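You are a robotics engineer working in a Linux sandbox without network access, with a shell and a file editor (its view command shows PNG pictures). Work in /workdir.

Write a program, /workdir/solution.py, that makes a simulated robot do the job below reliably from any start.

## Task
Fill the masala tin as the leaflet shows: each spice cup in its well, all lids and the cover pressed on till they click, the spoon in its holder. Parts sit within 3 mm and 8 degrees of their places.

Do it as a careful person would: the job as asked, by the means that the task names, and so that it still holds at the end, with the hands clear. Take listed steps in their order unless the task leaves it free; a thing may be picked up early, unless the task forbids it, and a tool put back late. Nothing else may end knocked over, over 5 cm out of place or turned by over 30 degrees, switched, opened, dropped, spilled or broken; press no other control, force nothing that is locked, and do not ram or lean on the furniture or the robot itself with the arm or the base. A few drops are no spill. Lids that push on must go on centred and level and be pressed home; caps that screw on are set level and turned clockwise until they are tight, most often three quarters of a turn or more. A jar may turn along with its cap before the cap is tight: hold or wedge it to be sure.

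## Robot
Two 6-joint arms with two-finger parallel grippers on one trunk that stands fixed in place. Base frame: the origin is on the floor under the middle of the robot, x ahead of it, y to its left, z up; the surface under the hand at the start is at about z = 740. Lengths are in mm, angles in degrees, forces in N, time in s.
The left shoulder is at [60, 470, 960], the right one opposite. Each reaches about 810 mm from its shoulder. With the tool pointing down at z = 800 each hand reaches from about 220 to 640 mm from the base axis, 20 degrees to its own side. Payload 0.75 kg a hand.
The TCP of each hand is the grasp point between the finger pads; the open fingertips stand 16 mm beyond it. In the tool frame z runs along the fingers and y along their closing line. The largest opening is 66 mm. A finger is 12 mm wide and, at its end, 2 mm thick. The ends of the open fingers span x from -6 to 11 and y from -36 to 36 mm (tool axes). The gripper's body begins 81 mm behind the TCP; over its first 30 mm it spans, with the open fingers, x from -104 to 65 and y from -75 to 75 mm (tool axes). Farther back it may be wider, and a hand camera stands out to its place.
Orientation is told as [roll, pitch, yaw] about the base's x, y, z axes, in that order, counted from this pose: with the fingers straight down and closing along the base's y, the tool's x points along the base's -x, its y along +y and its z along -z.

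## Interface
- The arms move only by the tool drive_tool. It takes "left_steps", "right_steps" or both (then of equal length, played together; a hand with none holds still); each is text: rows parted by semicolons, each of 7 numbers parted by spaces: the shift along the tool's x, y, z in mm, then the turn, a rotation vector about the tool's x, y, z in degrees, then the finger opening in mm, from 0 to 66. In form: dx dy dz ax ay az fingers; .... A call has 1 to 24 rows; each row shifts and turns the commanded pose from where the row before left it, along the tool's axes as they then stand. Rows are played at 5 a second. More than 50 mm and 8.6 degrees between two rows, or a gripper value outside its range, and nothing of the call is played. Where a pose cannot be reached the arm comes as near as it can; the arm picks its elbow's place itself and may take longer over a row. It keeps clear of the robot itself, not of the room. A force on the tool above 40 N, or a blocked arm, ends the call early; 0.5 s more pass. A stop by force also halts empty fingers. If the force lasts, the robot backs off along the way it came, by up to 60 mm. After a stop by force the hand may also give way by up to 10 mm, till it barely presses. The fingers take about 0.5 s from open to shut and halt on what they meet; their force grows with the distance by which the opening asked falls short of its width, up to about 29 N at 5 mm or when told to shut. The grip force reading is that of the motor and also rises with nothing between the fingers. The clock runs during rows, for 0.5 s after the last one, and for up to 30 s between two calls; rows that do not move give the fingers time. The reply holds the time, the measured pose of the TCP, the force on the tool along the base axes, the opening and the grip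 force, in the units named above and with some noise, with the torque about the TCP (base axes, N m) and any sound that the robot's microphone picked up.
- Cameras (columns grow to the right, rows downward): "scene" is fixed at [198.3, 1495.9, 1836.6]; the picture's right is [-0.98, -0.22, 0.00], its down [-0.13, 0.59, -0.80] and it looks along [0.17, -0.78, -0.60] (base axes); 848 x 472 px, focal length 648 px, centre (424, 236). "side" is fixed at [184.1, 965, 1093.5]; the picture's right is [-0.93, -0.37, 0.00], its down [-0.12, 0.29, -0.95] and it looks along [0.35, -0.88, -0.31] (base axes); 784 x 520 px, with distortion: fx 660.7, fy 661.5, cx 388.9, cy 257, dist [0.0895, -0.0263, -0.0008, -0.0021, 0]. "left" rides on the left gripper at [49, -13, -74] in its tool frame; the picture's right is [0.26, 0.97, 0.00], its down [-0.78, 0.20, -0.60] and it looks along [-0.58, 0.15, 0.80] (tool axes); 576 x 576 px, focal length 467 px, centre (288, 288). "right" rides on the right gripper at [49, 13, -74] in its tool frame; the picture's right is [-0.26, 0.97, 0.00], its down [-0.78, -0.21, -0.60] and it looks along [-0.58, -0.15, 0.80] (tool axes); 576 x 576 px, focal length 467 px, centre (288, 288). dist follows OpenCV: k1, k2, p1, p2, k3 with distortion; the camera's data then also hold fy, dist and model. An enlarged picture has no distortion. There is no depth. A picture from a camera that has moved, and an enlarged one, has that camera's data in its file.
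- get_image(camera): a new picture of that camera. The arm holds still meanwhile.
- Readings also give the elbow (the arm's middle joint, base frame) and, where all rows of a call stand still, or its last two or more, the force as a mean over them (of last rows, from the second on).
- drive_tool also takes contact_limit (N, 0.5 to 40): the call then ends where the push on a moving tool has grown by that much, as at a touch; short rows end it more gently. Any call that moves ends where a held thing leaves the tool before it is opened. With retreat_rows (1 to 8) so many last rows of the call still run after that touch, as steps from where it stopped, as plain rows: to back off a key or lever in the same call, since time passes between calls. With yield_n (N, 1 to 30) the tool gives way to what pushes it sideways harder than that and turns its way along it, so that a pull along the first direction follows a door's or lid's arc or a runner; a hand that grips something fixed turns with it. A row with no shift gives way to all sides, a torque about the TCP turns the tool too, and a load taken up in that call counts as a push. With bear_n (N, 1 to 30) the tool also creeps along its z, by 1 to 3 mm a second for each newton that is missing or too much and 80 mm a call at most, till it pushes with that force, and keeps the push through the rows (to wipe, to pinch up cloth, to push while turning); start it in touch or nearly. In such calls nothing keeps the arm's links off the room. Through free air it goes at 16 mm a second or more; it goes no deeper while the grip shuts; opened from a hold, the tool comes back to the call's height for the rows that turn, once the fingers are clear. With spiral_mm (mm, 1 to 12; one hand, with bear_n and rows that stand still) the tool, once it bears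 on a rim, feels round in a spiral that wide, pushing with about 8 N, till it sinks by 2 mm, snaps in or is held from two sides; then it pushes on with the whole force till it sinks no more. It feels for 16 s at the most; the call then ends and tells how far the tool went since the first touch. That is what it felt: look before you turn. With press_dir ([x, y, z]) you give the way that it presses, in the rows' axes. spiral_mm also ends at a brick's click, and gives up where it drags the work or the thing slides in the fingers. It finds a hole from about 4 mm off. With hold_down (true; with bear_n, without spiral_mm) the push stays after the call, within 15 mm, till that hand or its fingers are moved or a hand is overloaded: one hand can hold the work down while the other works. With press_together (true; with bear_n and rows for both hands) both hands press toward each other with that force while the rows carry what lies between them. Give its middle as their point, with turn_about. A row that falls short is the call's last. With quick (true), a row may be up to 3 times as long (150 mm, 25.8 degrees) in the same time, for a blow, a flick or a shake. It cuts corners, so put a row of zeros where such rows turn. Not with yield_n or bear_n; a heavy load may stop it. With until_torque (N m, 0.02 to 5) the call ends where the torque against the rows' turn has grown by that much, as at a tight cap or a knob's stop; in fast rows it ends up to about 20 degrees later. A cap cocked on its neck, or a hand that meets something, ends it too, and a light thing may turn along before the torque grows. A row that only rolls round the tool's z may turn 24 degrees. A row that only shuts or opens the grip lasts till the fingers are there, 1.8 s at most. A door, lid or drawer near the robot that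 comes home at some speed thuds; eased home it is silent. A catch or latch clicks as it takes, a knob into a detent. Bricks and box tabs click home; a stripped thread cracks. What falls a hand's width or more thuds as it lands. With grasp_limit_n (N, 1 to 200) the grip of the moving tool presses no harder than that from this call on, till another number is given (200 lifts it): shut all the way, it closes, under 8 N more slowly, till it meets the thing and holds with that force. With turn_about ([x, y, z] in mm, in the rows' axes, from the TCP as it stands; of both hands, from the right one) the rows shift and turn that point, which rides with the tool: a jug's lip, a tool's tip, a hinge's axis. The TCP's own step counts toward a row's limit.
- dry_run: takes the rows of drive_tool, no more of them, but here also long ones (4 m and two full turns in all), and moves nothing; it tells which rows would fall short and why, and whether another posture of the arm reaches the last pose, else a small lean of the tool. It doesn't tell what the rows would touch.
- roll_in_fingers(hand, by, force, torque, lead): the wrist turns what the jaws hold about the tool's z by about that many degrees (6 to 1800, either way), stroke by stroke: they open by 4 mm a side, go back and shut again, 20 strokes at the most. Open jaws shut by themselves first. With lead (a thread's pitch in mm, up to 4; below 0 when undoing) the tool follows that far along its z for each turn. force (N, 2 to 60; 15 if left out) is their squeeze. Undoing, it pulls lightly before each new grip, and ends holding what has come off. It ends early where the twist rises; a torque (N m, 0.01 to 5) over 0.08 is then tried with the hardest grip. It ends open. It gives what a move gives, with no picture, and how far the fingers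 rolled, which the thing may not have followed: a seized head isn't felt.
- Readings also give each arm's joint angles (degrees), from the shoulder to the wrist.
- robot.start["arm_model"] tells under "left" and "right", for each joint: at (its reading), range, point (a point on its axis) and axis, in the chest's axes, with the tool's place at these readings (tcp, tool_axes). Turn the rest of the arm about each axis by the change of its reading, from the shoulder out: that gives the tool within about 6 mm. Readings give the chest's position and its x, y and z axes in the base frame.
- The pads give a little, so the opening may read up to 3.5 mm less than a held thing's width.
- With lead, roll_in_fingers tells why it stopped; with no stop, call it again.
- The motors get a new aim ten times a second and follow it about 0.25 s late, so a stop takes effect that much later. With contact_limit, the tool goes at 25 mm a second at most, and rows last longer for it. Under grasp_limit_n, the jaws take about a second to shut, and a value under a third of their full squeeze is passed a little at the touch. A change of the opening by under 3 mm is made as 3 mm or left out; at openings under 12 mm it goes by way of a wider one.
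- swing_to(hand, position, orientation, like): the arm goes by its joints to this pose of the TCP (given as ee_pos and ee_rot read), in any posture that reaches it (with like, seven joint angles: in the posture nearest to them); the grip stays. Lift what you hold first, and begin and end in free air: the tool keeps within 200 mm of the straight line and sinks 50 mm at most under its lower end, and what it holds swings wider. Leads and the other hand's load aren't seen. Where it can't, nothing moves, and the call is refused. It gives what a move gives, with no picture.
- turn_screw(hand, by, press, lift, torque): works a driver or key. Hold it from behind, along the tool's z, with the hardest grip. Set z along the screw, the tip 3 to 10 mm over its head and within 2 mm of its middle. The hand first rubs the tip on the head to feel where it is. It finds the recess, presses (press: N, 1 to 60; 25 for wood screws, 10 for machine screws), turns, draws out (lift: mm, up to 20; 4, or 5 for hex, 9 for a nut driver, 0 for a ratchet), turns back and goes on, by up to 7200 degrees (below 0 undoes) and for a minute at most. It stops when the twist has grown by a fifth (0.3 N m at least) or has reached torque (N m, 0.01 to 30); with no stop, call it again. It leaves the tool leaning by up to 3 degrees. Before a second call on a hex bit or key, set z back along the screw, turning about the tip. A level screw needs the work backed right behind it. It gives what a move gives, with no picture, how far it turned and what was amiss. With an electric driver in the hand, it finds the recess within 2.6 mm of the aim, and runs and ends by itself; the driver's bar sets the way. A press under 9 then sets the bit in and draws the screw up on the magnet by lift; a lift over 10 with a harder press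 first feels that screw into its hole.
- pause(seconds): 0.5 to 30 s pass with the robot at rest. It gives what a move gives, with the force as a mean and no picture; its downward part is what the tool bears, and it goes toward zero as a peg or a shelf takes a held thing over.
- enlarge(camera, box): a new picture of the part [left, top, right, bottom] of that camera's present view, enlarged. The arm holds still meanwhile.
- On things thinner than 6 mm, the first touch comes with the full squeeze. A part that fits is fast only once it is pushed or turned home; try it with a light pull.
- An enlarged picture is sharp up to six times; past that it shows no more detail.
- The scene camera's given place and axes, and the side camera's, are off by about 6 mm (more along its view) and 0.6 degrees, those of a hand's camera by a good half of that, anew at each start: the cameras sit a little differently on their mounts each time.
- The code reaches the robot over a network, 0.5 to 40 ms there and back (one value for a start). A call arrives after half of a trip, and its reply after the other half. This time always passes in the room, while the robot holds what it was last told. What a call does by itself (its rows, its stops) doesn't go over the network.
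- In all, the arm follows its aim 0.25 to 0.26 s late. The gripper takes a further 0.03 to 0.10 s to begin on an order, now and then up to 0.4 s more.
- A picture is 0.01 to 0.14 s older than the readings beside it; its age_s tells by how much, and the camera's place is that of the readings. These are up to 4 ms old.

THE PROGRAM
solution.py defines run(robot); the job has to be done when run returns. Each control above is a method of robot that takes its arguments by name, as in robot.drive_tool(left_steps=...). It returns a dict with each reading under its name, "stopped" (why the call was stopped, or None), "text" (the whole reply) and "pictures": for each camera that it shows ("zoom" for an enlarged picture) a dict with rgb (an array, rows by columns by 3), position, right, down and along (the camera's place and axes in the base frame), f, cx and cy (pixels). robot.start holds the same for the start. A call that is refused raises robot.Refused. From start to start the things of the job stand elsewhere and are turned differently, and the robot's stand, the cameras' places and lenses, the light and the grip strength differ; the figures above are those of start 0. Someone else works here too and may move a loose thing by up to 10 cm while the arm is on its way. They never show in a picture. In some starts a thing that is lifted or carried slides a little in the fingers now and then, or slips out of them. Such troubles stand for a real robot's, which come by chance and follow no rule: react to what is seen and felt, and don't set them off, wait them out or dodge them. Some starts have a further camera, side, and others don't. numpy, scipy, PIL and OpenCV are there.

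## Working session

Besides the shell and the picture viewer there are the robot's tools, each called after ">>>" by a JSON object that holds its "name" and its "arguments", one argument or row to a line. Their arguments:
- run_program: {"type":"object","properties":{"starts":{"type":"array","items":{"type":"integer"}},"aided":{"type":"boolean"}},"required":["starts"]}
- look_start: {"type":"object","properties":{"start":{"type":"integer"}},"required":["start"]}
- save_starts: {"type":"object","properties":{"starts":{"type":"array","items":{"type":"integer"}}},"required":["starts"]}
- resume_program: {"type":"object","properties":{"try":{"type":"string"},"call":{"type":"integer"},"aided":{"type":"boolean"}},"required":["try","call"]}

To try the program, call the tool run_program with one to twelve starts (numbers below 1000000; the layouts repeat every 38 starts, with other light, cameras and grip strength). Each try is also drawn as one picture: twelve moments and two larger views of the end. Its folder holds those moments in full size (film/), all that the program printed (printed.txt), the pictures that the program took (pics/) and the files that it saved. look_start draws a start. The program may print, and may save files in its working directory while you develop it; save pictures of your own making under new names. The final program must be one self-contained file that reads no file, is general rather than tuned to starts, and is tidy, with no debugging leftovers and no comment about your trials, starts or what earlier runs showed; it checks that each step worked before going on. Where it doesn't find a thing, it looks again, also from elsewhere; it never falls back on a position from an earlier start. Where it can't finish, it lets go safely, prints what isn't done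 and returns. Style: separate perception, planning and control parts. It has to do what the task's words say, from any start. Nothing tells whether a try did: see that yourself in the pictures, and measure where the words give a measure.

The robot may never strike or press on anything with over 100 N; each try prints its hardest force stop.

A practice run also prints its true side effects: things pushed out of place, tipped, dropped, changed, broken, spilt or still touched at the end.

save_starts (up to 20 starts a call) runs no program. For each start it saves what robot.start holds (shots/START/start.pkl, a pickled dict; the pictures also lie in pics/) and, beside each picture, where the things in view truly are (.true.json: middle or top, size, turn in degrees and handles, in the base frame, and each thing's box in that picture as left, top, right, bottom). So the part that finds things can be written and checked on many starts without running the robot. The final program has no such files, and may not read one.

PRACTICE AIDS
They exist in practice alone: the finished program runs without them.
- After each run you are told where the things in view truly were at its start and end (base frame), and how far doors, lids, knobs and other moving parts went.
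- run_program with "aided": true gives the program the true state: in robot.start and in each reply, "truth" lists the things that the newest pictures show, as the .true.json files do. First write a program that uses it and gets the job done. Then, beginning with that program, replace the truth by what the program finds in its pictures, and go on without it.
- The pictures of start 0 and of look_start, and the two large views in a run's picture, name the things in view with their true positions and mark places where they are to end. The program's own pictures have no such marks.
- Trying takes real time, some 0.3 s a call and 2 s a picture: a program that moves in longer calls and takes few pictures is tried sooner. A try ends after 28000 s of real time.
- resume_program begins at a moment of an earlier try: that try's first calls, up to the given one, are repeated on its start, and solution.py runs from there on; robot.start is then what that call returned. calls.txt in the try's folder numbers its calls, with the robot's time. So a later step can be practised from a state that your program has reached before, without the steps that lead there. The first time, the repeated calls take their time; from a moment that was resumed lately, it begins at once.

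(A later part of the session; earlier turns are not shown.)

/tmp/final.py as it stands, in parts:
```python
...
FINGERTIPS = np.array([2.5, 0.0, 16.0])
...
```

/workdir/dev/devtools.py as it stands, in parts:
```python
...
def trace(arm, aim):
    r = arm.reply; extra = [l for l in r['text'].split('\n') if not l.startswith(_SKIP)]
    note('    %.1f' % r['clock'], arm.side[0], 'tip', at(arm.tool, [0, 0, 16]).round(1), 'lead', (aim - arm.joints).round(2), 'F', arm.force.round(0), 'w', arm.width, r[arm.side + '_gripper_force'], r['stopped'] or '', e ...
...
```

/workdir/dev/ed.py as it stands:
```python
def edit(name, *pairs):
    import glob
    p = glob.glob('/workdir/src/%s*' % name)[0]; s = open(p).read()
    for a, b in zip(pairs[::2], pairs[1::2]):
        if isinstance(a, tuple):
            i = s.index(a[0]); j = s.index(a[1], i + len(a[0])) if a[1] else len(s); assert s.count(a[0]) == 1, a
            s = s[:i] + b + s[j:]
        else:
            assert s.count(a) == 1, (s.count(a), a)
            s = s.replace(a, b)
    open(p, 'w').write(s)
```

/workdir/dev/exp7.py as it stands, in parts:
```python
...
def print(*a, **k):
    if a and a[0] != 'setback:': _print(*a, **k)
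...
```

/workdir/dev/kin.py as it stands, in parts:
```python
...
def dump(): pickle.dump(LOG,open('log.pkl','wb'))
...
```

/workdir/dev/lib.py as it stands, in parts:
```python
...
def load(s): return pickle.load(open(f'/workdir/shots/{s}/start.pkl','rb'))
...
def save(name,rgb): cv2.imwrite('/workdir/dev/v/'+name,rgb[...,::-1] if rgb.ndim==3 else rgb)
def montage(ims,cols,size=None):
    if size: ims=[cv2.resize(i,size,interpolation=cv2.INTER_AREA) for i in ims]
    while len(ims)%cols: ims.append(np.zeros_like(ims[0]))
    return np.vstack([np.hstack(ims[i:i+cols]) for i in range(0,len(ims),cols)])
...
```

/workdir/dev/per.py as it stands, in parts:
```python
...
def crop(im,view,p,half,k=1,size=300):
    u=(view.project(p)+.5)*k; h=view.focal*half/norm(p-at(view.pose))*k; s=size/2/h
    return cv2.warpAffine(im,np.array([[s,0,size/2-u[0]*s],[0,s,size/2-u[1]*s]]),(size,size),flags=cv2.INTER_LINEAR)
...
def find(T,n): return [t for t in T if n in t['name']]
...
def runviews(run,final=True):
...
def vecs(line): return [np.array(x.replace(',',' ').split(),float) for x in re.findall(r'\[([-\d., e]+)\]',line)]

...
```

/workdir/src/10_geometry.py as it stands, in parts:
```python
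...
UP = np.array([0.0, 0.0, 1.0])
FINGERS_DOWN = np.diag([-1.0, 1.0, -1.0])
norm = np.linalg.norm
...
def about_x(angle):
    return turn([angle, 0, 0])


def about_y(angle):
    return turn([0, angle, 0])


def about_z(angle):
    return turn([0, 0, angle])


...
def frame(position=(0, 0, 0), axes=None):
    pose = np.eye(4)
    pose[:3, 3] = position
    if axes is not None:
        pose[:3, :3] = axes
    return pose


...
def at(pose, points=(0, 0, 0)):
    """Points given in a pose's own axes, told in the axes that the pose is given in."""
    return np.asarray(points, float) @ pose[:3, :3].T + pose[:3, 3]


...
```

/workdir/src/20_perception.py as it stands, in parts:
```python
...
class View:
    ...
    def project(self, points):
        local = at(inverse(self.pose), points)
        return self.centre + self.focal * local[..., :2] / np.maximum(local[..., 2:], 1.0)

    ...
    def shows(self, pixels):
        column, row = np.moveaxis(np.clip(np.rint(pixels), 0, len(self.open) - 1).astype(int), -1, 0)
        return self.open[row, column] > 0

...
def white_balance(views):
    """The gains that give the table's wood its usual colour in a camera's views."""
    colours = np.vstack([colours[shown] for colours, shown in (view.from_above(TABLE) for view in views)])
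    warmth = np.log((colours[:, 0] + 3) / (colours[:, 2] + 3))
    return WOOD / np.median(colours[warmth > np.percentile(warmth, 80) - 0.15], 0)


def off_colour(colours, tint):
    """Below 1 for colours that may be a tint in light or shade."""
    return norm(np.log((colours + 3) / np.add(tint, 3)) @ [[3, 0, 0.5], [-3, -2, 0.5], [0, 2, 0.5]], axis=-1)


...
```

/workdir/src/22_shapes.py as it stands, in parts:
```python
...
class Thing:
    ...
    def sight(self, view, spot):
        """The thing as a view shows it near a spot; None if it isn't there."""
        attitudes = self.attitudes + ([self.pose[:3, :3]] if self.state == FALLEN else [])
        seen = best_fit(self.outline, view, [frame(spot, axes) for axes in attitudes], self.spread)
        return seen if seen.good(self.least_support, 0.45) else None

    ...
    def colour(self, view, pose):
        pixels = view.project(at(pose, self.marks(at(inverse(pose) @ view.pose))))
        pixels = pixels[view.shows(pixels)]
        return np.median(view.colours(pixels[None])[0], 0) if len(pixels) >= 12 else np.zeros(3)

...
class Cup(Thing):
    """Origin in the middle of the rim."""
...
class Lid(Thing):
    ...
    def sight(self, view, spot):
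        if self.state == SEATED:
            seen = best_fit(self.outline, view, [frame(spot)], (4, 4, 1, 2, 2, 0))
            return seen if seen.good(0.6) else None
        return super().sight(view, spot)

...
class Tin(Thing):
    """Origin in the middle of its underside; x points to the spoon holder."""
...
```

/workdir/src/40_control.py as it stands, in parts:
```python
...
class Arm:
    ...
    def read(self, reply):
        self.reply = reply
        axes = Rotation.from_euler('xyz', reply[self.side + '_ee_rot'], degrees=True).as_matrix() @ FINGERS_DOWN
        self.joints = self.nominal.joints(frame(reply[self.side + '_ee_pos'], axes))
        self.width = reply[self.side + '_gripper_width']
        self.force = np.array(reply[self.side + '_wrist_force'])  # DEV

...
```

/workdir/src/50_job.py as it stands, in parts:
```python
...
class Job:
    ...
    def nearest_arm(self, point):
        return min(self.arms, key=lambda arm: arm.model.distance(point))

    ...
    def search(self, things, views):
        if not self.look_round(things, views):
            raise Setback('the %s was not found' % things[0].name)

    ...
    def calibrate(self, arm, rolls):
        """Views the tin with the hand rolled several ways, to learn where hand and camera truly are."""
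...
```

```bash
cd /workdir/dev && sed -n 36,82p per.py && python - <<'EOF'
import glob,pickle,json,re,collections,os
import numpy as np
R=collections.defaultdict(dict)
def add(s,T):
    g=lambda n:[t for t in T if n in t['name']]
    if g('spoon') and g('tin') and s not in R[s%38]: R[s%38][s]=(g('tin')[0]['centre'][:2],g('tin')[0]['yaw'],g('spoon')[0]['centre'][:2])
for d in sorted(glob.glob('/workdir/runs/*/views.pkl')):
    s=int(re.search(r'start(\d+)',d)[1])
    try: v=pickle.load(open(d,'rb'))
    except Exception: continue
    if v.get('truth'): add(s,v['truth'])
for d in glob.glob('/workdir/shots/*/pics/*scene.true.json'):
    s=int(d.split('/')[3]); T=json.load(open(d)); T=T if isinstance(T,list) else T.get('things') or list(T.values())[0]
    add(s,T)
for k in sorted(R): print(k,' | '.join('%d: %d,%d %d sp %d,%d'%(s,*v[0],v[1],*v[2]) for s,v in sorted(R[k].items())))
EOF
```

```text
def note(*a): print(*a)
def runviews(run,final=True):
    d=glob.glob('/workdir/runs/'+run)[0]; f=open(d+'/views.pkl','rb'); R=[]
    while True:
        try: R.append(pickle.load(f))
        except Exception: break
    for r in R:
        if r['axes'].shape==(3,3): r['axes']=frame([48.6,12.9*(1 if r['side']=='right' else -1),-74.1],r['axes'])
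    P=[p for p in sorted(glob.glob(d+'/pics/*.png'),key=lambda p:int(os.path.basename(p).split('_')[0])) if '/000_' not in p]; last={r['side']:r['x'] for r in R}
    class Lazy:
        rec=R
        def __len__(s): return len(R)
        def __getitem__(s,i):
            r=R[i]; v=View(dict(rgb=rd(P[i]),f=466.6,cx=288,cy=288),r['q'],r['w'],ArmModel(r['side'],r['axes'],last[r['side']] if final else r['x'])); v.truth=r['truth']; v.tag=r['tag']; v.number=i; return v
    return Lazy()
RUNS=[3,4,5,8,10,11,21,24,25,28,34,36]
def alltruth(V,idx=range(10)):
    out=[]
    for i in idx:
        for t in V.rec[i]['truth']:
            if 'centre' in t and not any(o['name']==t['name'] and norm(np.subtract(o['centre'],t['centre']))<6 for o in out): out.append(t)
    return out

import re
def section(run,start,end='====='):
    t=open('/workdir/runs/%s/trace.txt'%run).read(); i=t.index(start); j=t.find(end,i+len(start)); return t[i:j if j>0 else None]
def viewnos(text,tag=''): return [int(n) for n in re.findall(r'view (\d+) . '+tag,text)]
def vecs(line): return [np.array(x.replace(',',' ').split(),float) for x in re.findall(r'\[([-\d., e]+)\]',line)]

def surveyed(run):
    global note
    V=runviews(run); views=[V[i] for i in range(10)]; sc=Scene(); old=note; note=lambda *a:None
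    for g in [[sc.tin]]+sc.groups: sc.find(g,views)
    T=alltruth(V); yaw=find(T,'round')[0]['yaw']; sc.tin.pose=frame([*at(sc.tin.pose)[:2],740],about_z(yaw))
    sc.map_table(views); note=old; return sc
def roommap(sc):
    r=sc.room_at(GRID,but=[sc.tin]); im=np.dstack([np.clip(r*2,0,255)]*3).astype('uint8'); im[sc.room==0]=(0,0,160)
    P=lambda p:(int((p[1]+800)/2),int((p[0]-150)/2))
    for t in sc.known(): cv2.circle(im,P(at(t.pose)),int(t.radius/2),(255,0,0),1)
    cv2.circle(im,P(at(sc.tin.pose,Tin.holder)),4,(255,0,0),1); cv2.line(im,P((sc.edge,-800)),P((sc.edge,800)),(0,255,0))
    return np.ascontiguousarray(im[::-1,::-1])
def allruns(pats=('012_*','01[89]_*','02*','03*')):
    out={}
    for p in pats:
        for d in sorted(glob.glob('/workdir/runs/'+p)):
            if os.path.exists(d+'/views.pkl') and os.path.exists(d+'/trace.txt') and 'sweep<survey' in open(d+'/trace.txt').read(3000): out[int(d.split('start')[1])]=os.path.basename(d)
    return [out[k] for k in sorted(out)]
0 0: 523,50 3 sp 581,230 | 38: 523,49 3 sp 581,230 | 114: 523,49 3 sp 581,230
1 1: 497,-63 -99 sp 581,130 | 39: 497,-63 -99 sp 581,130 | 115: 497,-63 -99 sp 581,130
2 2: 493,21 -79 sp 581,230 | 116: 493,21 -79 sp 581,230
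3 3: 502,99 -174 sp 581,280 | 117: 502,99 -174 sp 581,280
4 4: 572,44 -88 sp 681,280 | 118: 572,44 -88 sp 681,280
5 5: 488,-26 28 sp 581,180 | 119: 488,-26 28 sp 581,180
6 6: 449,0 -84 sp 581,230 | 120: 449,0 -84 sp 581,230
7 7: 416,67 -178 sp 581,230 | 121: 416,67 -178 sp 581,230
8 8: 547,-105 -179 sp 631,130 | 122: 547,-105 -179 sp 631,130
9 9: 480,-11 172 sp 581,230 | 123: 480,-11 172 sp 581,230
10 10: 514,26 104 sp 581,230 | 124: 514,26 104 sp 581,230
11 11: 445,-102 -17 sp 581,130 | 125: 445,-102 -17 sp 581,130
12 12: 471,-85 -91 sp 581,130 | 50: 471,-85 -91 sp 581,130 | 126: 471,-84 -91 sp 581,130 | 1000: 471,-85 -91 sp 581,130
13 13: 471,-1 -89 sp 581,230 | 127: 471,-1 -89 sp 581,230 | 1001: 471,-1 -89 sp 581,230
14 14: 497,34 -83 sp 581,230 | 52: 497,34 -83 sp 581,230 | 128: 497,34 -83 sp 581,230 | 1002: 497,34 -83 sp 581,230
15 15: 522,-14 6 sp 581,230 | 129: 522,-14 6 sp 581,230 | 1003: 522,-14 6 sp 581,230
16 16: 527,0 -101 sp 581,230 | 54: 527,0 -101 sp 581,230 | 130: 527,0 -101 sp 581,230 | 1004: 527,0 -101 sp 581,230
17 17: 455,-84 -106 sp 581,130 | 55: 455,-84 -106 sp 581,130 | 131: 455,-84 -106 sp 581,130 | 1005: 455,-84 -106 sp 581,130
18 18: 486,-24 -85 sp 581,180 | 132: 486,-24 -85 sp 581,180 | 1006: 486,-24 -85 sp 581,180
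19 19: 463,22 -161 sp 581,230 | 133: 463,22 -161 sp 581,230 | 1007: 463,22 -161 sp 581,230
20 20: 515,-6 -7 sp 631,180 | 134: 515,-6 -7 sp 631,180 | 1008: 515,-6 -7 sp 631,180
21 21: 521,-118 5 sp 581,130 | 135: 521,-118 5 sp 581,130 | 1009: 521,-118 5 sp 581,130
22 22: 433,16 93 sp 581,230 | 136: 433,16 93 sp 581,230 | 1010: 433,16 93 sp 581,230
23 23: 467,-7 -169 sp 563,220 | 137: 467,-7 -169 sp 563,220 | 1011: 467,-7 -169 sp 563,220
24 24: 501,-150 -175 sp 581,80 | 138: 501,-150 -175 sp 581,80 | 1012: 501,-150 -175 sp 581,80
25 25: 590,-47 89 sp 681,180 | 139: 590,-47 89 sp 681,180 | 1013: 590,-47 89 sp 681,180
26 26: 480,-8 11 sp 581,180 | 140: 480,-8 11 sp 581,180 | 1014: 480,-8 11 sp 581,180
27 27: 469,38 -93 sp 576,224 | 141: 469,38 -93 sp 576,223 | 1015: 469,38 -93 sp 576,223
28 28: 581,62 -95 sp 681,280 | 142: 581,62 -95 sp 681,280 | 1016: 581,62 -95 sp 681,280
29 29: 478,-36 -4 sp 581,180 | 143: 478,-36 -4 sp 581,180 | 1017: 478,-36 -4 sp 581,180
30 30: 530,-3 -97 sp 581,230 | 144: 530,-3 -97 sp 581,230 | 1018: 530,-3 -97 sp 581,230
31 31: 526,19 -82 sp 581,230 | 145: 526,19 -82 sp 581,230
32 32: 471,-91 -97 sp 581,130 | 146: 471,-91 -97 sp 581,130
33 33: 505,11 -85 sp 581,230 | 147: 505,10 -85 sp 581,230
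34 34: 515,6 -170 sp 581,230 | 148: 515,6 -170 sp 581,230
35 35: 496,3 -97 sp 581,230
36 36: 484,10 -89 sp 581,230
37 37: 445,4 -172 sp 581,230
```

```bash
cd /workdir/dev && python - <<'EOF'
from ed import edit
edit('30', '''    hands = [(abs(lean) / 15, about_z(side) @ about_y(lean) @ FINGERS_DOWN)
             for lean in range(-20, 21, 5) for side in (0, 180)]
    starts = np.array([stroke @ frame([72, 0, 48], axes) @ frame(-FINGERTIPS) for _, axes in hands])
''', '''    hands = [(np.hypot(lean / 15, roll / 20), about_z(side) @ about_x(roll) @ about_y(lean) @ FINGERS_DOWN)
             for lean in range(-35, 36, 5) for roll in range(-32, 33, 8) for side in (0, 180)]
    starts = np.array([stroke @ frame([72, 0, Tin.above], axes) @ frame(UP * 16 - FINGERTIPS) for _, axes in hands])
''')
EOF
cd /workdir; echo 138; python - <<'EOF'
import re
t=open('/workdir/runs/029_start138/trace.txt').read(); s=t[t.index('===== spoon'):]
print('\n'.join(l[:170] for l in s.split('\n') if not l.startswith('    ')))
t=open('/workdir/runs/029_start140/trace.txt').read(); s=t[t.index('===== cumin'):t.index('===== rose')]
print([l for l in t.split('\n') if 'find cumin' in l][0])
print('\n'.join(l[:170] for l in s.split('\n') if not l.startswith('    ') and 'sweep' not in l)[:4000])
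EOF
```

```text
138
===== spoon 0
tin place [344.62 -79.78 740.22] [342. -76. 740.] 118.19887816999585 113.73061488206926 613.6385464510573 483.56277623677124
  view 143 l look_at<inspect<fetch<try_to_install
  locate spoon (np.float64(0.72), array([578.21,  75.29, 810.52]), np.float64(0.3))
pick spoon left 1.01 [ 40.7   56.89  46.01 -13.87  56.08  33.61] lean -24 (0, 3) True at [578.21  75.29 810.52] 0
  view 144 l grip<fetch<try_to_install<persist
  before grip 0.74 1.0 [-0.96  0.13  1.5 ] 0.3
  view 145 l check_load<lift<fetch<try_to_install
  in hand 0.69 0.7 0.84 [ 2.5  0.  13. ] [ 2.57  0.37 13.32] [0.1  0.71 0.  ]
place spoon [0.59] [0]
  view 146 l check_load<hover<set_down<fetch
  in hand 0.56 0.54 0.85 [ 2.57  0.37 13.32] [ 2.62  0.64 13.55] [-0.13 -0.05  0.  ]
  tin 0.54 0.57 [344.24 -81.2  740.26] -178.0 0.5
  hover 33 [  3.15 -71.82 -59.77] 1.0
  view 147 l hover<set_down<fetch<try_to_install
  tin 0.59 0.28 [343.52 -81.72 740.62] -178.6 0.6
  hover 33 [-1.4   1.6   0.75] 0.7
  lowered [-0.73  0.14  0.33] [-1.5  3.2  2.5]
  view 148 l check_load<set_down<fetch<try_to_install
  in hand 0.4 0.5 0.73 [ 2.57  0.37 13.32] [ 2.28  0.36 14.64] [3.36 1.43 0.  ]
  sunk [0.76 0.65 3.23] 3.7
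  view 149 l look_at<inspect<try_to_install<persist
  locate spoon (np.float64(0.66), array([227.45, -85.48, 811.44]), np.float64(1.6))
  tin 0.57 0.46 [343.63 -81.49 740.5 ] -178.7 0.6
confirm spoon [ 1.03  1.41 -2.16] 1.9 17.4
SETBACK the spoon is not home
tin place [343.63 -81.49 740.5 ] [386. -76. 740.] 119.26900198588044 135.92714749544754 635.0726460108028 510.4625083518848
  view 150 r look_at<inspect<fetch<try_to_install
  locate spoon (np.float64(0.57), array([229.25, -82.01, 812.01]), np.float64(0.2))
  tin 0.6 0.85 [344.85 -79.54 741.42] -178.1 0.4
confirm spoon [ 0.05 -0.99 -1.91] 0.4 16.5
pick spoon right 0.38 [64.7  27.26 99.52  5.5  52.23 54.08] lean 4 (0.7, 8) True at [229.25 -82.01 812.01] 0
  view 151 r grip<fetch<try_to_install<persist
  before grip 0.63 1.0 [-1.11 -0.6  -0.21] 0.6
  view 152 r check_load<lift<fetch<try_to_install
  in hand 0.62 0.66 0.64 [ 2.45 -0.    8.7 ] [ 1.88 -0.    9.  ] [ 0.75  0.53 -0.  ]
place spoon [0.08] [0]
  view 153 r check_load<hover<set_down<fetch
  in hand 0.63 0.63 0.64 [ 1.88 -0.    9.  ] [ 1.56 -0.02  9.43] [ 0.1 -0.2 -0. ]
  tin 0.62 0.28 [344.67 -79.53 740.87] -178.2 0.4
  hover 33 [  1.17  -1.24 -57.13] 0.3
  view 154 r hover<set_down<fetch<try_to_install
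  tin 0.59 0.2 [344.97 -79.65 740.22] -178.2 0.3
  hover 33 [ 1.27  0.13 -2.32] 0.6
  lowered [ 1.14 -0.2  -1.33] [1.5 1.7 2.4]
  view 155 r check_load<set_down<fetch<try_to_install
  in hand 0.53 0.5 0.47 [ 1.88 -0.    9.  ] [ 3.72 -0.45  8.04] [-0.94  1.58  0.  ]
  sunk [-1.13  0.24  2.67] 0.1
  view 156 r look_at<inspect<try_to_install<persist
  locate spoon (np.float64(0.55), array([230.27, -81.8 , 812.02]), np.float64(0.3))
  tin 0.61 0.84 [345.45 -79.29 741.41] -177.8 0.4
confirm spoon [-0.51 -1.42 -1.64] 0.4 0.6

  find cumin cup 3 [414. 352. 779.]
===== cumin cup 6
tin place [346.8   24.57 739.85] [346.  24. 740.] 43.233991104596996 42.67045128033509 531.2099358935249 569.069133299985
  view 57 l look_at<inspect<fetch<try_to_install
  locate cumin cup (np.float64(0.7), array([413.67, 350.88, 782.38]), np.float64(0.3))
pick cumin cup left 0.15 [ 19.99  23.91 113.85  -2.73  43.97 -70.27] lean 4 (-5, 6) True at [413.67 350.88 782.38] 0
  view 58 l grip<fetch<try_to_install<persist
  before grip 0.79 1.0 [ 0.35 -0.27 -0.29] 0.1
  view 59 l check_load<lift<fetch<try_to_install
  in hand 0.78 0.78 0.85 [2.85 0.   5.01] [2.63 0.11 5.12] [-0.15 -0.24 -0.  ]
place cumin cup [0.14] [140]
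  view 60 l check_load<hover<set_down<fetch
  in hand 0.69 0.69 0.85 [2.63 0.11 5.12] [2.56 0.14 5.12] [-0.07  0.11  0.  ]
  tin 0.62 0.4 [346.69  24.97 740.21] 11.4 0.1
  hover 17 [  2.22   0.97 -77.4 ] 0.7
  view 61 l check_load<hover<set_down<fetch
  in hand 0.68 0.68 0.85 [2.63 0.11 5.12] [2.56 0.13 5.13] [-0.    0.07  0.  ]
  tin 0.65 0.39 [346.57  25.21 740.04] 11.3 0.2
  hover 17 [ 0.18  1.85 -1.26] 0.4
  lowered [ 0.8  -0.75  4.  ] [-1.5  2.   6. ]
  view 62 l check_load<set_down<fetch<try_to_install
  in hand 0.69 0.69 0.85 [2.63 0.11 5.12] [2.55 0.1  5.07] [-0.04  0.17  0.  ]
  sunk [-1.07  0.28  6.  ] 0.4
  view 63 l look_at<inspect<try_to_install<persist
  locate cumin cup (np.float64(0.62), array([405.61,   5.57, 782.03]), np.float64(0.3))
  view 64 l look_at<inspect<try_to_install<persist
  locate cumin cup None
  view 65 l look_at<inspect<try_to_install<persist
  locate cumin cup (np.float64(0.52), array([405.36,   4.4 , 776.5 ]), np.float64(14.2))
SETBACK the cumin cup is not where it was
  view 66 l look_at<seek<fetch<try_to_install
  view 67 l look_at<seek<fetch<try_to_install
  find cumin cup 1 [410. 448. 758.]
  view 73 l look_at<seek<fetch<try_to_install
  view 74 l look_at<seek<fetch<try_to_install
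  find cumin cup 0 {}
  find cumin cup 0 {}
  find cumin cup 5 [402.   3. 782.]
  view 87 l look_at<seek<fetch<try_to_install
  view 88 l look_at<seek<fetch<try_to_install
  find cumin cup 13 [402.   3. 782.]
  locate cumin cup (np.float64(0.69), array([406.11,   4.91, 780.94]), np.float64(0.2))
  tin 0.63 0.62 [347.64  24.4  740.36] 11.7 0.3
confirm cumin cup [ 0.07 -0.39  0.41] 0.6 11.7
  view 89 l look_at<inspect<try_to_install<persist
  locate cumin cup (np.float64(0.66), array([405.3 ,   5.41, 780.18]), np.float64(0.3))
  view 90 l look_at<inspect<try_to_install<persist
  locate cumin cup None
  view 91 l look_at<inspect<try_to_install<persist
  locate cumin cup (np.float64(0.56), array([405.99,   5.18, 776.09]), np.float64(13.8))
SETBACK the cumin cup is not where it was
  view 92 l look_at<seek<fetch<try_to_install
  view 93 l look_at<seek<fetch<try_to_install
  find cumin cup 0 {}
  find cumin cup 3 [411. 450. 760.]
  view 105 l look_at<seek<fetch<try_to_install
  view 106 l look_at<seek<fetch<try_to_install
  find cumin cup 0 {}
  find cumin cup 0 {}
  find cumin cup 5 [401.   2. 782.]
  view 119 l look_at<seek<fetch<try_to_install
  view 120 l look_at<seek<fetch<try_to_install
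  find cumin cup 9 [401.   2. 782.]
  locate cumin cup (np.float64(0.69), array([405.44,   5.48, 780.28]), np.float64(0.4))
  tin 0.63 0.62 [346.95  25.1  739.95] 11.5 0.3
confirm cumin cup [ 0.12 -0.32  0.22] 0.7 11.5
  view 121 l look_at<inspect<try_to_install<persist
  locate cumin cup (np.float64(0.67), array([404.95,   5.33, 780.1 ]), np.float64(0.1))
  tin 0.67 0.67 [346.36  24.96 739.96] 11.4 0.3
confirm cumin cup [ 0.18 -0.16  0.21] 0.3 11.4
```

```bash
cd /workdir; python - <<'EOF'
import re
t=open('/workdir/runs/029_start147/trace.txt').read(); s=t[:t.index('===== chilli')]
print('\n'.join(re.sub(' +',' ',l)[:300] for l in s.split('\n') if not l.startswith('    ') and 'view' not in l))
EOF
```

```text
fingers left 0.57 [ 3.33 -0.76 -5.83]
fingers right 0.61 [ 4.93 0.01 -4.96]
 find tin 4 [494. 31. 741.]
calibration [ 0. 0. 0. 0. 0. 0. 0. 0. 0. 0. 0. 0. -3.3 0.7 5.8 -0. 0. 0.1 -0. -0. -3.5 -0. 0. 0. 0. 0.3 0.3 0.1 -3.1 -0. -4.6 -0. 5.1 -0.2 0. 0.1] [0.2 0.2 0.7]
calibration [ 2.9 3.3 1.1 -0.1 0. 0.2 -0.4 -0.4 -0.2 -1.2 0.5 1.1 -3.3 0.7 5.8 -0. 0. 0.1 -2.9 -3.3 -4.3 0. -0. 0.2 0.3 -0.3 0.7 -0.5 -2.7 -3.1 -4.6 -0. 5.1 -0.2 0.1 0.1] [0.2 0.2 1.1 0.5]
calibration [ 2.8 3.6 1. -0.1 0. 0.2 -0.3 -0.5 -0.2 -1.3 0.5 0.6 -3.3 0.7 5.8 -0. 0. 0.1 -2.8 -3.6 -3.7 -0. -0. 0.2 0.3 -0. 0.5 -0.4 -2.6 -3. -4.6 -0.1 5.1 -0.2 0.1 0.1] [ 0.2 0.2 2.7 0.5 10.4]
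calibration [ 4.1 4.4 0.8 -0.1 0.1 0.3 -0.7 0.1 -0.3 -1.7 -0.1 -0.7 -3.3 0.7 5.8 -0. 0. 0.1 -4.1 -4.4 -3.8 -0. -0. 0.1 0.3 -0.2 0.6 -0.3 -2.4 -2.3 -4.6 -0. 5.1 -0.2 0.1 0.1] [ 0.2 0.2 3.1 1.3 10.3 1.1]
calibration [ 4.3 4.6 1.1 0.2 0. 0.4 -0.7 0.1 -0.4 -1.5 -0.3 -1.1 -3.3 0.8 5.8 -0. 0. 0.1 -4.3 -4.6 -3.8 0. -0. 0.1 0.2 -0.2 0.6 -0.2 -2.4 -2.1 -4.6 -0. 5.1 -0.2 0.1 0.1] [ 0.2 0.2 3.2 1.6 10.3 1. 1.4]
 tin 0.64 0.81 [520.92 43.1 740.36] 36.7 0.7
calibration [ 4. 5.1 0.5 0.2 -0. 0.4 -0.7 0.1 -0.4 -1.5 -0.5 -1. -3.5 0.7 5.6 0.2 0.1 0.1 -4. -5.1 -3.9 0. -0. 0.1 0.2 -0.3 0.7 -0.3 -2.4 -2.2 -4.6 -0. 5.1 -0.2 0.1 0.1] [ 1.2 0.2 3.2 1.8 10.3 0.9 1.3 1.3]
 tin 0.67 0.83 [521.77 42.12 740.41] 36.6 0.3
calibration [ 4. 4.9 -0.2 0.2 -0. 0.4 -0.7 0.1 -0.4 -1.6 -0.5 -1.1 -3.5 0.6 5.7 0.2 0. 0.1 -4. -4.9 -3.9 0. -0. 0.1 0.2 -0.3 0.6 -0.2 -2.4 -2.2 -4.6 -0. 5.1 -0.2 0.1 0.1] [ 1.1 0.2 3.2 2.2 10.3 1.1 1.2 1.4 1.1]
 tin 0.66 0.84 [522.02 42.18 740.27] 36.3 0.5
calibration [ 4. 4.8 0.1 0.2 -0. 0.4 -0.7 -0. -0.2 -1.6 -0.8 -1. -3.5 0.9 5.6 0.2 -0. 0.1 -4. -4.8 -3.8 0. -0. 0.1 0.2 -0.2 0.6 -0.2 -2.4 -2.1 -4.6 -0. 5.1 -0.2 0.1 0.1] [ 1.3 0.2 3.2 2.5 10.3 1.2 1. 1.4 0.9 1.4]
 find cardamom cup 2 [350. 364. 779.]
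 find rock salt cup 4 [503. 324. 783.]
 find chilli cup 2 [592. 522. 781.]
 find turmeric cup 3 [326. 212. 780.]
 find cumin cup 2 [422. 417. 783.]
 find rose petal cup 2 [436. 515. 781.]
 find mustard cup 6 [426. 246. 782.]
 find lid 19 [559. 410. 758.]
 find lid 16 [593. 336. 757.]
 find lid 13 [ 320. -138. 751.]
 find lid 10 [ 321. -235. 756.]
 find lid 9 [ 363. -411. 753.]
 find lid 7 [318. 501. 749.]
 find lid 5 [526. 199. 755.]
 find cover 8 [ 528. -398. 756.]
 find spoon 2 [593. 250. 809.]
tin place [522.73 41.81 740. ] [362. 20. 740.] 203.77827576106688 63.76059819357086 543.7616775655224 581.7992102657425
 tin 0.65 0.77 [523.17 41.82 739.84] 36.4 0.1
 tin 0.61 0.97 [364.26 21.09 740.56] 38.0 0.2
 tin 0.55 0.48 [364.91 21.03 740.44] 38.0 0.1
 tin 0.7 0.32 [364.54 21.16 740.67] 37.5 0.2
 tin 0.65 0.86 [363.99 22.07 740.13] 38.0 0.7
 holder -82.00799006935824
 tin 0.28 0.77 [349.92 24.68 747.1 ] -82.3 2.4
 tin again (np.float64(0.68), np.float64(0.84), array([343.62, 25.99, 739.81]), np.float64(-83.0))
calibration [-2.1 2.6 0. 0.2 -0. -0.3 0.5 -0. -0.2 -1.6 -0.8 -1.1 -3.5 0.9 5.6 0.2 -0. 0.1 2.1 -2.6 2.3 -0. 0. 0. 0.1 0.4 -0.4 0.7 1.7 -2.7 -4.6 -0. 5.1 -0.2 0.1 0.1] [1.3 0.3 9.8 2.5 3.8 1.2 1. 1.4 0.9 1.5 0.2]
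 tin 0.69 0.78 [338.11 8.18 739.7 ] -84.0 0.3
calibration [-2.4 1.9 0. 0.2 -0. -0.3 0.5 -0. -0.2 -1.6 -0.8 -1.1 -3.5 0.9 5.6 0.2 -0. 0.1 2.4 -1.9 3.6 -0. -0. -0. -0. 0.2 0.3 0.7 1.3 -3. -4.7 -0. 5. -0.2 0. 0.1] [1.3 0.4 9.9 2.5 3.8 1.2 1. 1.4 0.9 1.5 0.6 0.6]
 tin 0.65 0.84 [339.41 7.1 740. ] -83.7 0.1
calibration [-2.4 1.8 0. 0.2 -0. -0.2 0.5 -0. -0.2 -1.6 -0.8 -1.1 -3.5 0.9 5.6 0.2 -0. 0.1 2.4 -1.8 3.9 -0. -0. -0. -0.1 0.2 0.4 0.7 1.2 -3.1 -4.7 0. 5.1 -0.2 0. 0.1] [1.3 0.3 9.8 2.5 3.9 1.2 1. 1.4 0.9 1.5 0.7 0.7 0.3]
 tin 0.65 0.84 [339.9 6.89 740.01] -83.5 0.3
calibration [-2.4 1.8 0. 0.2 -0. -0.2 0.4 -0. -0.2 -1.6 -0.8 -1.1 -3.5 0.9 5.6 0.2 -0. 0.1 2.4 -1.8 4.6 -0.1 -0. -0. -0.1 0.2 0.4 0.7 1.2 -3.1 -4.5 0.1 5.1 -0.2 0. 0.1] [1.3 0.5 9.8 2.5 3.9 1.2 1. 1.4 0.9 1.5 0.9 0.6 0.4 1.1]
 tin 0.67 0.84 [340.34 6.91 740.27] -83.6 0.2
calibration [-2.4 1.7 0. 0.2 -0. -0.2 0.5 -0. -0.2 -1.6 -0.8 -1.1 -3.5 0.9 5.6 0.2 -0. 0.1 2.4 -1.7 4.4 -0.1 -0. -0. -0.1 0.2 0.4 0.7 1.2 -3.1 -4.5 0.1 5.1 -0.2 0. 0.1] [1.3 0.5 9.8 2.5 3.9 1.2 1. 1.4 0.9 1.5 0.8 0.7 0.5 1.2 0.7]
 tin 0.66 0.83 [343.89 9.14 740.1 ] -83.6 0.4
calibration [-3.3 0.6 -0.4 0.2 -0. -0.3 0.5 -0.1 -0.2 -1.6 -0.8 -1.1 -3.6 0.8 5.6 0.3 0. 0.1 3.3 -0.6 4.1 -0.1 -0. -0.1 -0.2 0.1 0.5 0.7 1.2 -3.2 -4.5 0.2 5.1 -0.2 -0. 0.1] [1.6 0.6 9.9 2.6 4.1 1.3 0.9 1.2 0.9 1.3 0.8 0.6 0.4 1.2 0.8 1.2]
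 tin 0.65 0.83 [342.54 7.54 739.81] -83.6 0.3
calibration [-3.2 0.4 -1. 0.2 0. -0.3 0.5 -0.2 -0.1 -1.6 -0.8 -1.1 -3.6 0.7 5.6 0.2 0. 0.1 3.2 -0.4 4.1 -0.1 -0. -0.1 -0.2 0.1 0.5 0.7 1.2 -3.2 -4.5 0.2 5.1 -0.2 -0. 0.1] [1.5 0.6 9.9 2.7 4.1 1.4 1. 1.1 0.8 1.3 0.8 0.6 0.4 1.2 0.8 1.2 1.2]
 tin 0.67 0.83 [342.42 7.25 739.94] -83.8 0.2
calibration [-3.3 0.3 -0.9 0.2 -0. -0.3 0.5 -0.1 -0.1 -1.6 -0.8 -1.2 -3.6 0.7 5.6 0.2 0. 0.1 3.3 -0.3 4.1 -0.1 -0. -0.1 -0.2 0.1 0.5 0.7 1.2 -3.2 -4.5 0.2 5.1 -0.2 -0. 0.1] [1.5 0.6 9.9 2.7 4.1 1.5 1. 1.1 0.8 1.4 0.8 0.6 0.4 1.2 0.8 1.2 1.2 0.9]
 tin 0.67 0.83 [342.46 7.17 739.92] -83.9 0.2
calibration [-3.3 0.2 -0.6 0.1 -0. -0.2 0.5 -0.1 -0.1 -1.6 -0.9 -1.2 -3.6 0.7 5.6 0.2 0. 0.1 3.3 -0.2 4.1 -0.1 -0. -0.1 -0.2 0.1 0.5 0.7 1.2 -3.2 -4.5 0.2 5.1 -0.2 -0. 0.1] [1.5 0.6 9.9 2.8 4.1 1.5 0.9 1.2 0.8 1.2 0.8 0.6 0.4 1.2 0.8 1.2 1.3 0.9 0.9]
 tin 0.65 0.8 [343.01 6.95 740. ] -83.7 0.1
calibration [-3.3 0.2 -0.8 0.1 -0. -0.2 0.5 -0.1 -0. -1.6 -0.9 -1.2 -3.6 0.7 5.5 0.2 0. 0.1 3.3 -0.2 4.1 -0.1 -0. -0.1 -0.2 0.1 0.5 0.7 1.2 -3.2 -4.5 0.2 5.1 -0.2 -0. 0.1] [1.6 0.6 9.9 2.8 4.1 1.5 1. 1.2 0.8 1.3 0.8 0.6 0.4 1.2 0.8 1.2 1.2 1. 0.9 0.9]
===== cardamom cup 0
tin place [342.9 7.06 740. ] [362. 24. 740.] 46.350915369069085 55.81255866077689 540.6566490055058 577.4878479226007
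 locate cardamom cup None
 find cardamom cup 1 [339. 350. 783.]
pick cardamom cup left 0.1 [ 20.85 16.82 127.03 4.63 40.46 26.43] lean 4 (-5, 6) True at [339.11 350.22 783.37] 0
 before grip 0.85 1.0 [0.06 0.15 0.2 ] 0.1
 in hand 0.68 0.78 0.83 [2.85 0. 5.01] [ 3.87 -0.08 4.31] [-0.18 0.11 -0. ]
place cardamom cup [0.07] [116]
 in hand 0.74 0.74 0.83 [ 3.87 -0.08 4.31] [ 3.81 -0.07 4.26] [ 0. 0.11 -0. ]
 tin 0.69 0.27 [342.88 7.23 739.98] -83.8 0.1
 hover 17 [ 2.99 0.37 -77.85] 0.6
 in hand 0.68 0.68 0.83 [ 3.87 -0.08 4.31] [ 3.84 -0.12 4.29] [0.08 0.01 0. ]
 tin 0.69 0.26 [343.02 7.48 739.98] -83.7 0.1
 hover 17 [1.14 0.21 0.74] 0.3
 lowered [ 0.09 0.24 -0.96] [-4.3 5.3 1.8]
 in hand 0.62 0.62 0.83 [ 3.87 -0.08 4.31] [ 3.84 -0.11 4.3 ] [ 0.05 0.02 -0. ]
 sunk [0.21 0.16 1.04] 0.3
 locate cardamom cup (np.float64(0.72), array([343.24, 7.36, 780.13]), np.float64(0.3))
 tin 0.69 0.59 [343.11 7.21 740.12] -83.8 0.2
confirm cardamom cup [-0.04 0.07 0. ] 0.5 83.8
===== rock salt cup 3
tin place [343.11 7.21 740.12] [362. 24. 740.] 46.40081581529189 55.80731673235947 540.6566490055058 577.4878479226007
 locate rock salt cup None
 find rock salt cup 1 [491. 306. 784.]
pick rock salt cup left 0.14 [ 17.34 32.63 97.75 9.63 45.09 133.84] lean 8 (-5, 6) True at [490.74 305.94 783.93] 0
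 before grip 0.79 1.0 [-0.1 0.24 -0.12] 0.3
 in hand 0.73 0.76 0.85 [3.2 0. 5.05] [ 2.69 -0.1 5.48] [-0.29 0.05 0. ]
place rock salt cup [0.1] [-28]
 in hand 0.52 0.52 0.85 [ 2.69 -0.1 5.48] [ 2.67 -0.07 5.57] [-0.04 -0.1 -0. ]
 tin 0.72 0.43 [342.69 7.28 740.12] -83.9 0.0
 hover 17 [ -1. -0.64 -78.43] 0.2
 in hand 0.56 0.56 0.85 [ 2.69 -0.1 5.48] [ 2.68 -0.08 5.6 ] [-0.01 -0.16 -0. ]
 tin 0.7 0.36 [342.78 6.91 740.39] -83.8 0.2
 hover 17 [-0.35 -0.62 0.22] 0.3
 lowered [ 0.3 0.95 -0.13] [-1.4 1.1 2.3]
 in hand 0.57 0.57 0.85 [ 2.69 -0.1 5.48] [ 2.68 -0.1 5.59] [ 0.02 -0.16 0. ]
 sunk [-1. -0.07 1.87] 0.4
 locate rock salt cup (np.float64(0.61), array([368.1 , 63.99, 779.62]), np.float64(0.9))
 tin 0.67 0.81 [342.87 7.28 739.77] -83.9 0.0
confirm rock salt cup [-0.43 0.39 -0.14] 0.9 83.9
```

```bash
cd /workdir/dev && cat > t.py <<'EOF'
from per import *
V=runviews('029_start140')
g={s:white_balance([V[i] for i in r]) for s,r in (('right',range(5)),('left',range(5,10)))}
print(g)
c=Cup('cumin'); ims=[]
for n,p in ((57,[413.7,350.9,782.4]),(63,[405.6,5.6,782]),(64,[405.6,5.6,782]),(65,[405.6,5.6,782]),(88,[405.6,5.6,781]),(89,[405.3,5.4,780.2]),(121,[405,5.3,780]),(66,[410,448,758])):
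    v=V[n]; v.model.camera_gains=g[v.model.side]; pose=frame(p); col=c.colour(v,pose)
    print(n,col.round(),off_colour(col,list(c.tints.values())).round(2))
    ims.append(crop(v.rgb.copy(),v,p,100))
save('z.png',montage(ims,4))
EOF
python t.py
```

```text
{'right': array([1.  , 1.01, 1.04], dtype=float32), 'left': array([0.73, 0.76, 0.79], dtype=float32)}
57 [71. 54. 40.] [1.58 1.81 2.06 1.97 0.4  1.89 0.73]
63 [56. 43. 32.] [1.74 2.08 2.19 2.13 0.74 2.11 0.69]
64 [62. 48. 35.] [1.62 1.94 2.17 2.05 0.58 2.03 0.66]
65 [64. 50. 37.] [1.6  1.89 2.15 2.02 0.53 1.99 0.66]
88 [67. 52. 39.] [1.56 1.82 2.14 2.01 0.47 1.95 0.65]
89 [54. 42. 30.] [1.76 2.13 2.22 2.14 0.78 2.15 0.71]
121 [59. 46. 34.] [1.67 1.99 2.18 2.08 0.64 2.06 0.66]
66 [0. 0. 0.] [5.42 6.   5.47 5.74 4.91 5.78 4.29]
```

View /workdir/dev/v/z.png

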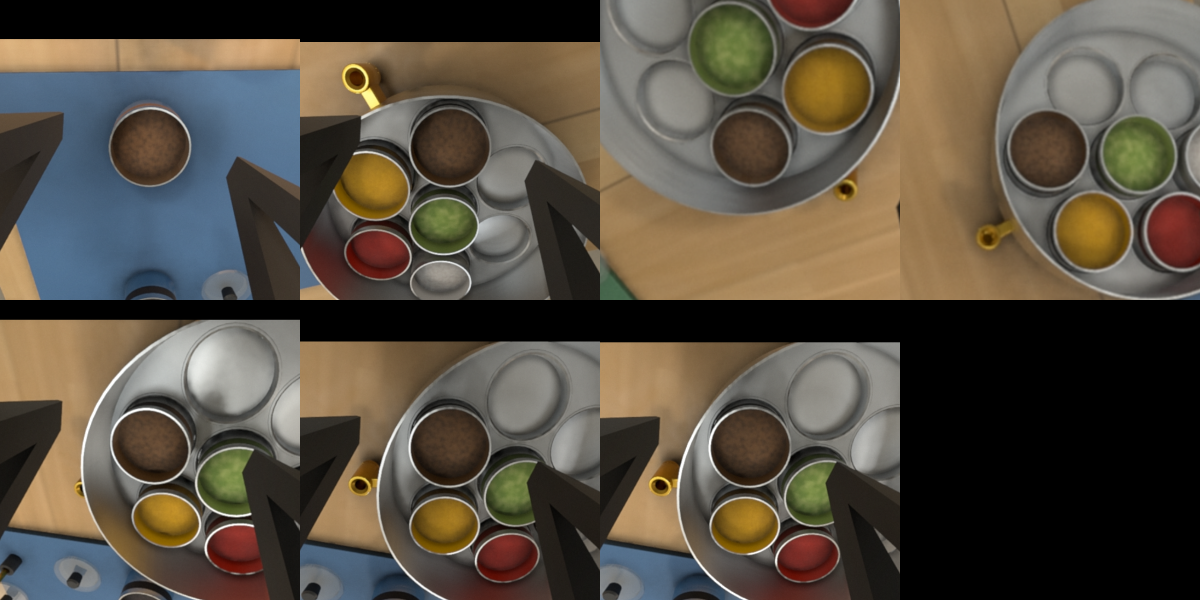

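```bash
cd /workdir/dev && cat > colours.py <<'EOF'
from per import *
import per
from multiprocessing import Pool
def one(run):
    V=runviews(run); t=open('/workdir/runs/%s/trace.txt'%run).read(); out=[]
    S=[V[i] for i in range(10)]
    g={s:white_balance([v for v in S if v.model.side==s]) for s in ('left','right')}
    for m in re.finditer(r'view (\d+) .*\n  locate (.*) cup \(np.float64\(([\d.]+)\), array\((\[.*\])\), np.float64\(([\d.]+)',t):
        if float(m[3])<0.55: continue
        v=V[int(m[1])]; v.model.camera_gains=g[v.model.side]; p=vecs(m[4])[0]
        T=[x for x in v.truth or [] if m[2] in x['name']]
        if not T or norm(np.array(T[0]['centre'])+UP*18-p)>14: continue
        out.append((run,m[2],'seated' if 'inspect<try' in m[0] else 'close',Cup(m[2]).colour(v,frame(p))))
    for v in S:
        v.model.camera_gains=g[v.model.side]
        for s in Cup.tints:
            for T in find(v.truth or [],s):
                c=Cup(s); p=np.array(T['centre'])+UP*18
                if not v.shows(v.project(p)): continue
                seen=c.sight(v,p)
                if seen and norm(at(seen.pose)-p)<14: out.append((run,s,'survey',c.colour(v,seen.pose)))
    return out
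if __name__=='__main__':
    runs=[os.path.basename(d) for p in ('018_*','019_*','020_*','025_*','027_*','028_*','029_*') for d in sorted(glob.glob('/workdir/runs/'+p)) if os.path.exists(d+'/views.pkl')]
    with Pool(2) as P: R=sum(P.map(one,runs,1),[])
    pickle.dump(R,open('colours.pkl','wb')); print(len(runs),len(R))
EOF
export OMP_NUM_THREADS=1 OPENBLAS_NUM_THREADS=1; time python colours.py; cat > t.py <<'EOF'
from per import *
R=[r for r in pickle.load(open('colours.pkl','rb')) if r[3].sum()>0]
names=list(Cup.tints); B=np.array([[1,0,1/3],[-1,-1,1/3],[0,1,1/3]])
for s in names:
    for k in ('survey','close','seated'):
        X=np.array([r[3] for r in R if r[1]==s and r[2]==k]); L=np.log(X+3)@B
        print(s.ljust(11),k.ljust(7),len(X),np.median(X,0).round(),L.mean(0).round(2),L.std(0).round(3),L[:,2].min().round(2),L[:,2].max().round(2))
EOF
python t.py
```

```text
multiprocessing.pool.RemoteTraceback: 
"""
Traceback (most recent call last):
  File "/workdir/dev/colours.py", line 6, in one
    S=[V[i] for i in range(10)]
       ~^^^
  File "/workdir/dev/per.py", line 49, in __getitem__
    r=R[i]; v=View(dict(rgb=rd(P[i]),f=466.6,cx=288,cy=288),r['q'],r['w'],ArmModel(r['side'],r['axes'],last[r['side']] if final else r['x'])); v.truth=r['truth']; v.tag=r['tag']; v.number=i; return v
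      ~^^^
IndexError: list index out of range
"""

The above exception was the direct cause of the following exception:

Traceback (most recent call last):
  File "/workdir/dev/colours.py", line 25, in <module>
    with Pool(2) as P: R=sum(P.map(one,runs,1),[])
                             ~~~~~^^^^^^^^^^^^
IndexError: list index out of range

real	0m57.408s
user	1m47.518s
sys	0m2.853s
Traceback (most recent call last):
  File "/workdir/dev/t.py", line 2, in <module>
    R=[r for r in pickle.load(open('colours.pkl','rb')) if r[3].sum()>0]
                              ~~~~^^^^^^^^^^^^^^^^^^^^
FileNotFoundError: [Errno 2] No such file or directory: 'colours.pkl'
```

```bash
cd /workdir/dev && sed -i "s/^    S=\[V\[i\] for i in range(10)\]/    if len(V)<30 or 'sweep<survey' not in t[:3000]: return []\n&/" colours.py; export OMP_NUM_THREADS=1 OPENBLAS_NUM_THREADS=1; time python colours.py; python t.py
```

```text
59 1880
cardamom    survey  180 [109. 124.  67.] [-0.13 -0.6   4.62] [0.01 0.02 0.12] 4.0 4.91
cardamom    close   39 [ 90. 103.  54.] [-0.13 -0.61  4.43] [0.01 0.01 0.1 ] 4.22 4.65
cardamom    seated  73 [ 92. 106.  57.] [-0.13 -0.61  4.44] [0.01 0.02 0.09] 4.11 4.65
rock salt   survey  107 [168. 163. 157.] [ 0.04 -0.04  5.11] [0.01 0.01 0.1 ] 4.85 5.39
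rock salt   close   38 [146. 141. 135.] [ 0.04 -0.04  4.96] [0.01 0.01 0.07] 4.8 5.12
rock salt   seated  75 [131. 126. 121.] [ 0.03 -0.04  4.87] [0.01 0.01 0.12] 4.63 5.21
chilli      survey  161 [127.  47.  41.] [ 0.97 -0.14  4.16] [0.04 0.05 0.15] 3.6 4.44
chilli      close   38 [108.  39.  33.] [ 0.98 -0.14  4.03] [0.02 0.01 0.11] 3.85 4.28
chilli      seated  71 [97. 35. 31.] [ 0.97 -0.13  3.94] [0.03 0.02 0.12] 3.68 4.21
turmeric    survey  146 [166. 124.  36.] [ 0.29 -1.2   4.57] [0.01 0.04 0.14] 4.18 4.86
turmeric    close   34 [144. 107.  30.] [ 0.29 -1.23  4.4 ] [0.01 0.03 0.09] 4.19 4.64
turmeric    seated  67 [135. 100.  28.] [ 0.29 -1.21  4.33] [0.01 0.05 0.14] 4.06 4.69
cumin       survey  142 [92. 69. 50.] [ 0.28 -0.31  4.27] [0.02 0.04 0.12] 3.81 4.57
cumin       close   34 [77. 57. 41.] [ 0.29 -0.31  4.1 ] [0.01 0.01 0.07] 3.99 4.29
cumin       seated  70 [69. 51. 37.] [ 0.28 -0.3   3.99] [0.01 0.02 0.12] 3.78 4.29
rose petal  survey  142 [151.  76. 100.] [0.68 0.26 4.68] [0.01 0.03 0.12] 4.33 4.99
rose petal  close   34 [134.  65.  86.] [0.69 0.27 4.54] [0.02 0.01 0.08] 4.37 4.68
rose petal  seated  67 [118.  58.  77.] [0.68 0.27 4.44] [0.02 0.02 0.09] 4.25 4.72
mustard     survey  261 [52. 48. 46.] [ 0.09 -0.04  3.96] [0.01 0.01 0.14] 3.6 4.29
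mustard     close   34 [43. 39. 38.] [ 0.09 -0.04  3.76] [0.01 0.01 0.1 ] 3.54 3.98
mustard     seated  67 [39. 36. 34.] [ 0.08 -0.04  3.67] [0.01 0.01 0.11] 3.42 3.94
real	0m55.413s
user	1m45.362s
sys	0m2.363s
```

```bash
cd /workdir/dev && python - <<'EOF'
from ed import edit
edit('22', """    tints = {'cardamom': (110, 125, 68), 'rock salt': (167, 161, 155), 'chilli': (130, 49, 42),
             'turmeric': (164, 123, 35), 'cumin': (95, 71, 52), 'rose petal': (155, 79, 102), 'mustard': (53, 48, 46)}""",
"""    tints = {'cardamom': (100, 114, 61), 'rock salt': (160, 154, 148), 'chilli': (114, 42, 36),
             'turmeric': (152, 113, 32), 'cumin': (82, 61, 44), 'rose petal': (138, 68, 90), 'mustard': (48, 44, 42)}""")
edit('20', "[[3, 0, 0.5], [-3, -2, 0.5], [0, 2, 0.5]]", "[[3, 0, 0.42], [-3, -2, 0.42], [0, 2, 0.42]]")
edit('50', """        self.calibrate(self.nearest_arm(at(self.tin.pose)), (-100, 0, 100))
""", """        for arm in self.arms:
            self.calibrate(arm, (-100, 0, 100))
""")
EOF
cat > t.py <<'EOF'
from per import *
R=[r for r in pickle.load(open('colours.pkl','rb')) if r[3].sum()>0]
names=list(Cup.tints)
for i,s in enumerate(names):
    D=np.array([off_colour(r[3],list(Cup.tints.values())) for r in R if r[1]==s]); own=D[:,i]; oth=np.delete(D,i,1).min(1)
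    print(s,own.max().round(2),np.sort(oth-own)[:3].round(2))
EOF
python t.py; head -5 per.py
```

```text
cardamom 0.76 [0.53 0.59 0.72]
rock salt 0.53 [0.45 0.48 0.55]
chilli 0.85 [0.64 0.68 0.7 ]
turmeric 0.54 [1.13 1.18 1.2 ]
cumin 0.78 [0.21 0.25 0.31]
rose petal 0.53 [0.46 0.47 0.77]
mustard 0.58 [0.24 0.29 0.29]
from lib import *
import glob,time
for f in sorted(glob.glob('/workdir/src/[123]*.py')): exec(compile(open(f).read(),f,'exec'))
AX={'left':turn([-31.16,-23.98,72.43]),'right':turn([-25.68,-33.36,100.8])}
X76=np.array([-4.54, 1.7, 1.2, -0.06, -0.05, 0.17, -0.38, 0.35, -0.35, 1.78, -0.89, -1.71, 3.34, -2.12, -5.63, -0.13, -0.21, -0.09])
```

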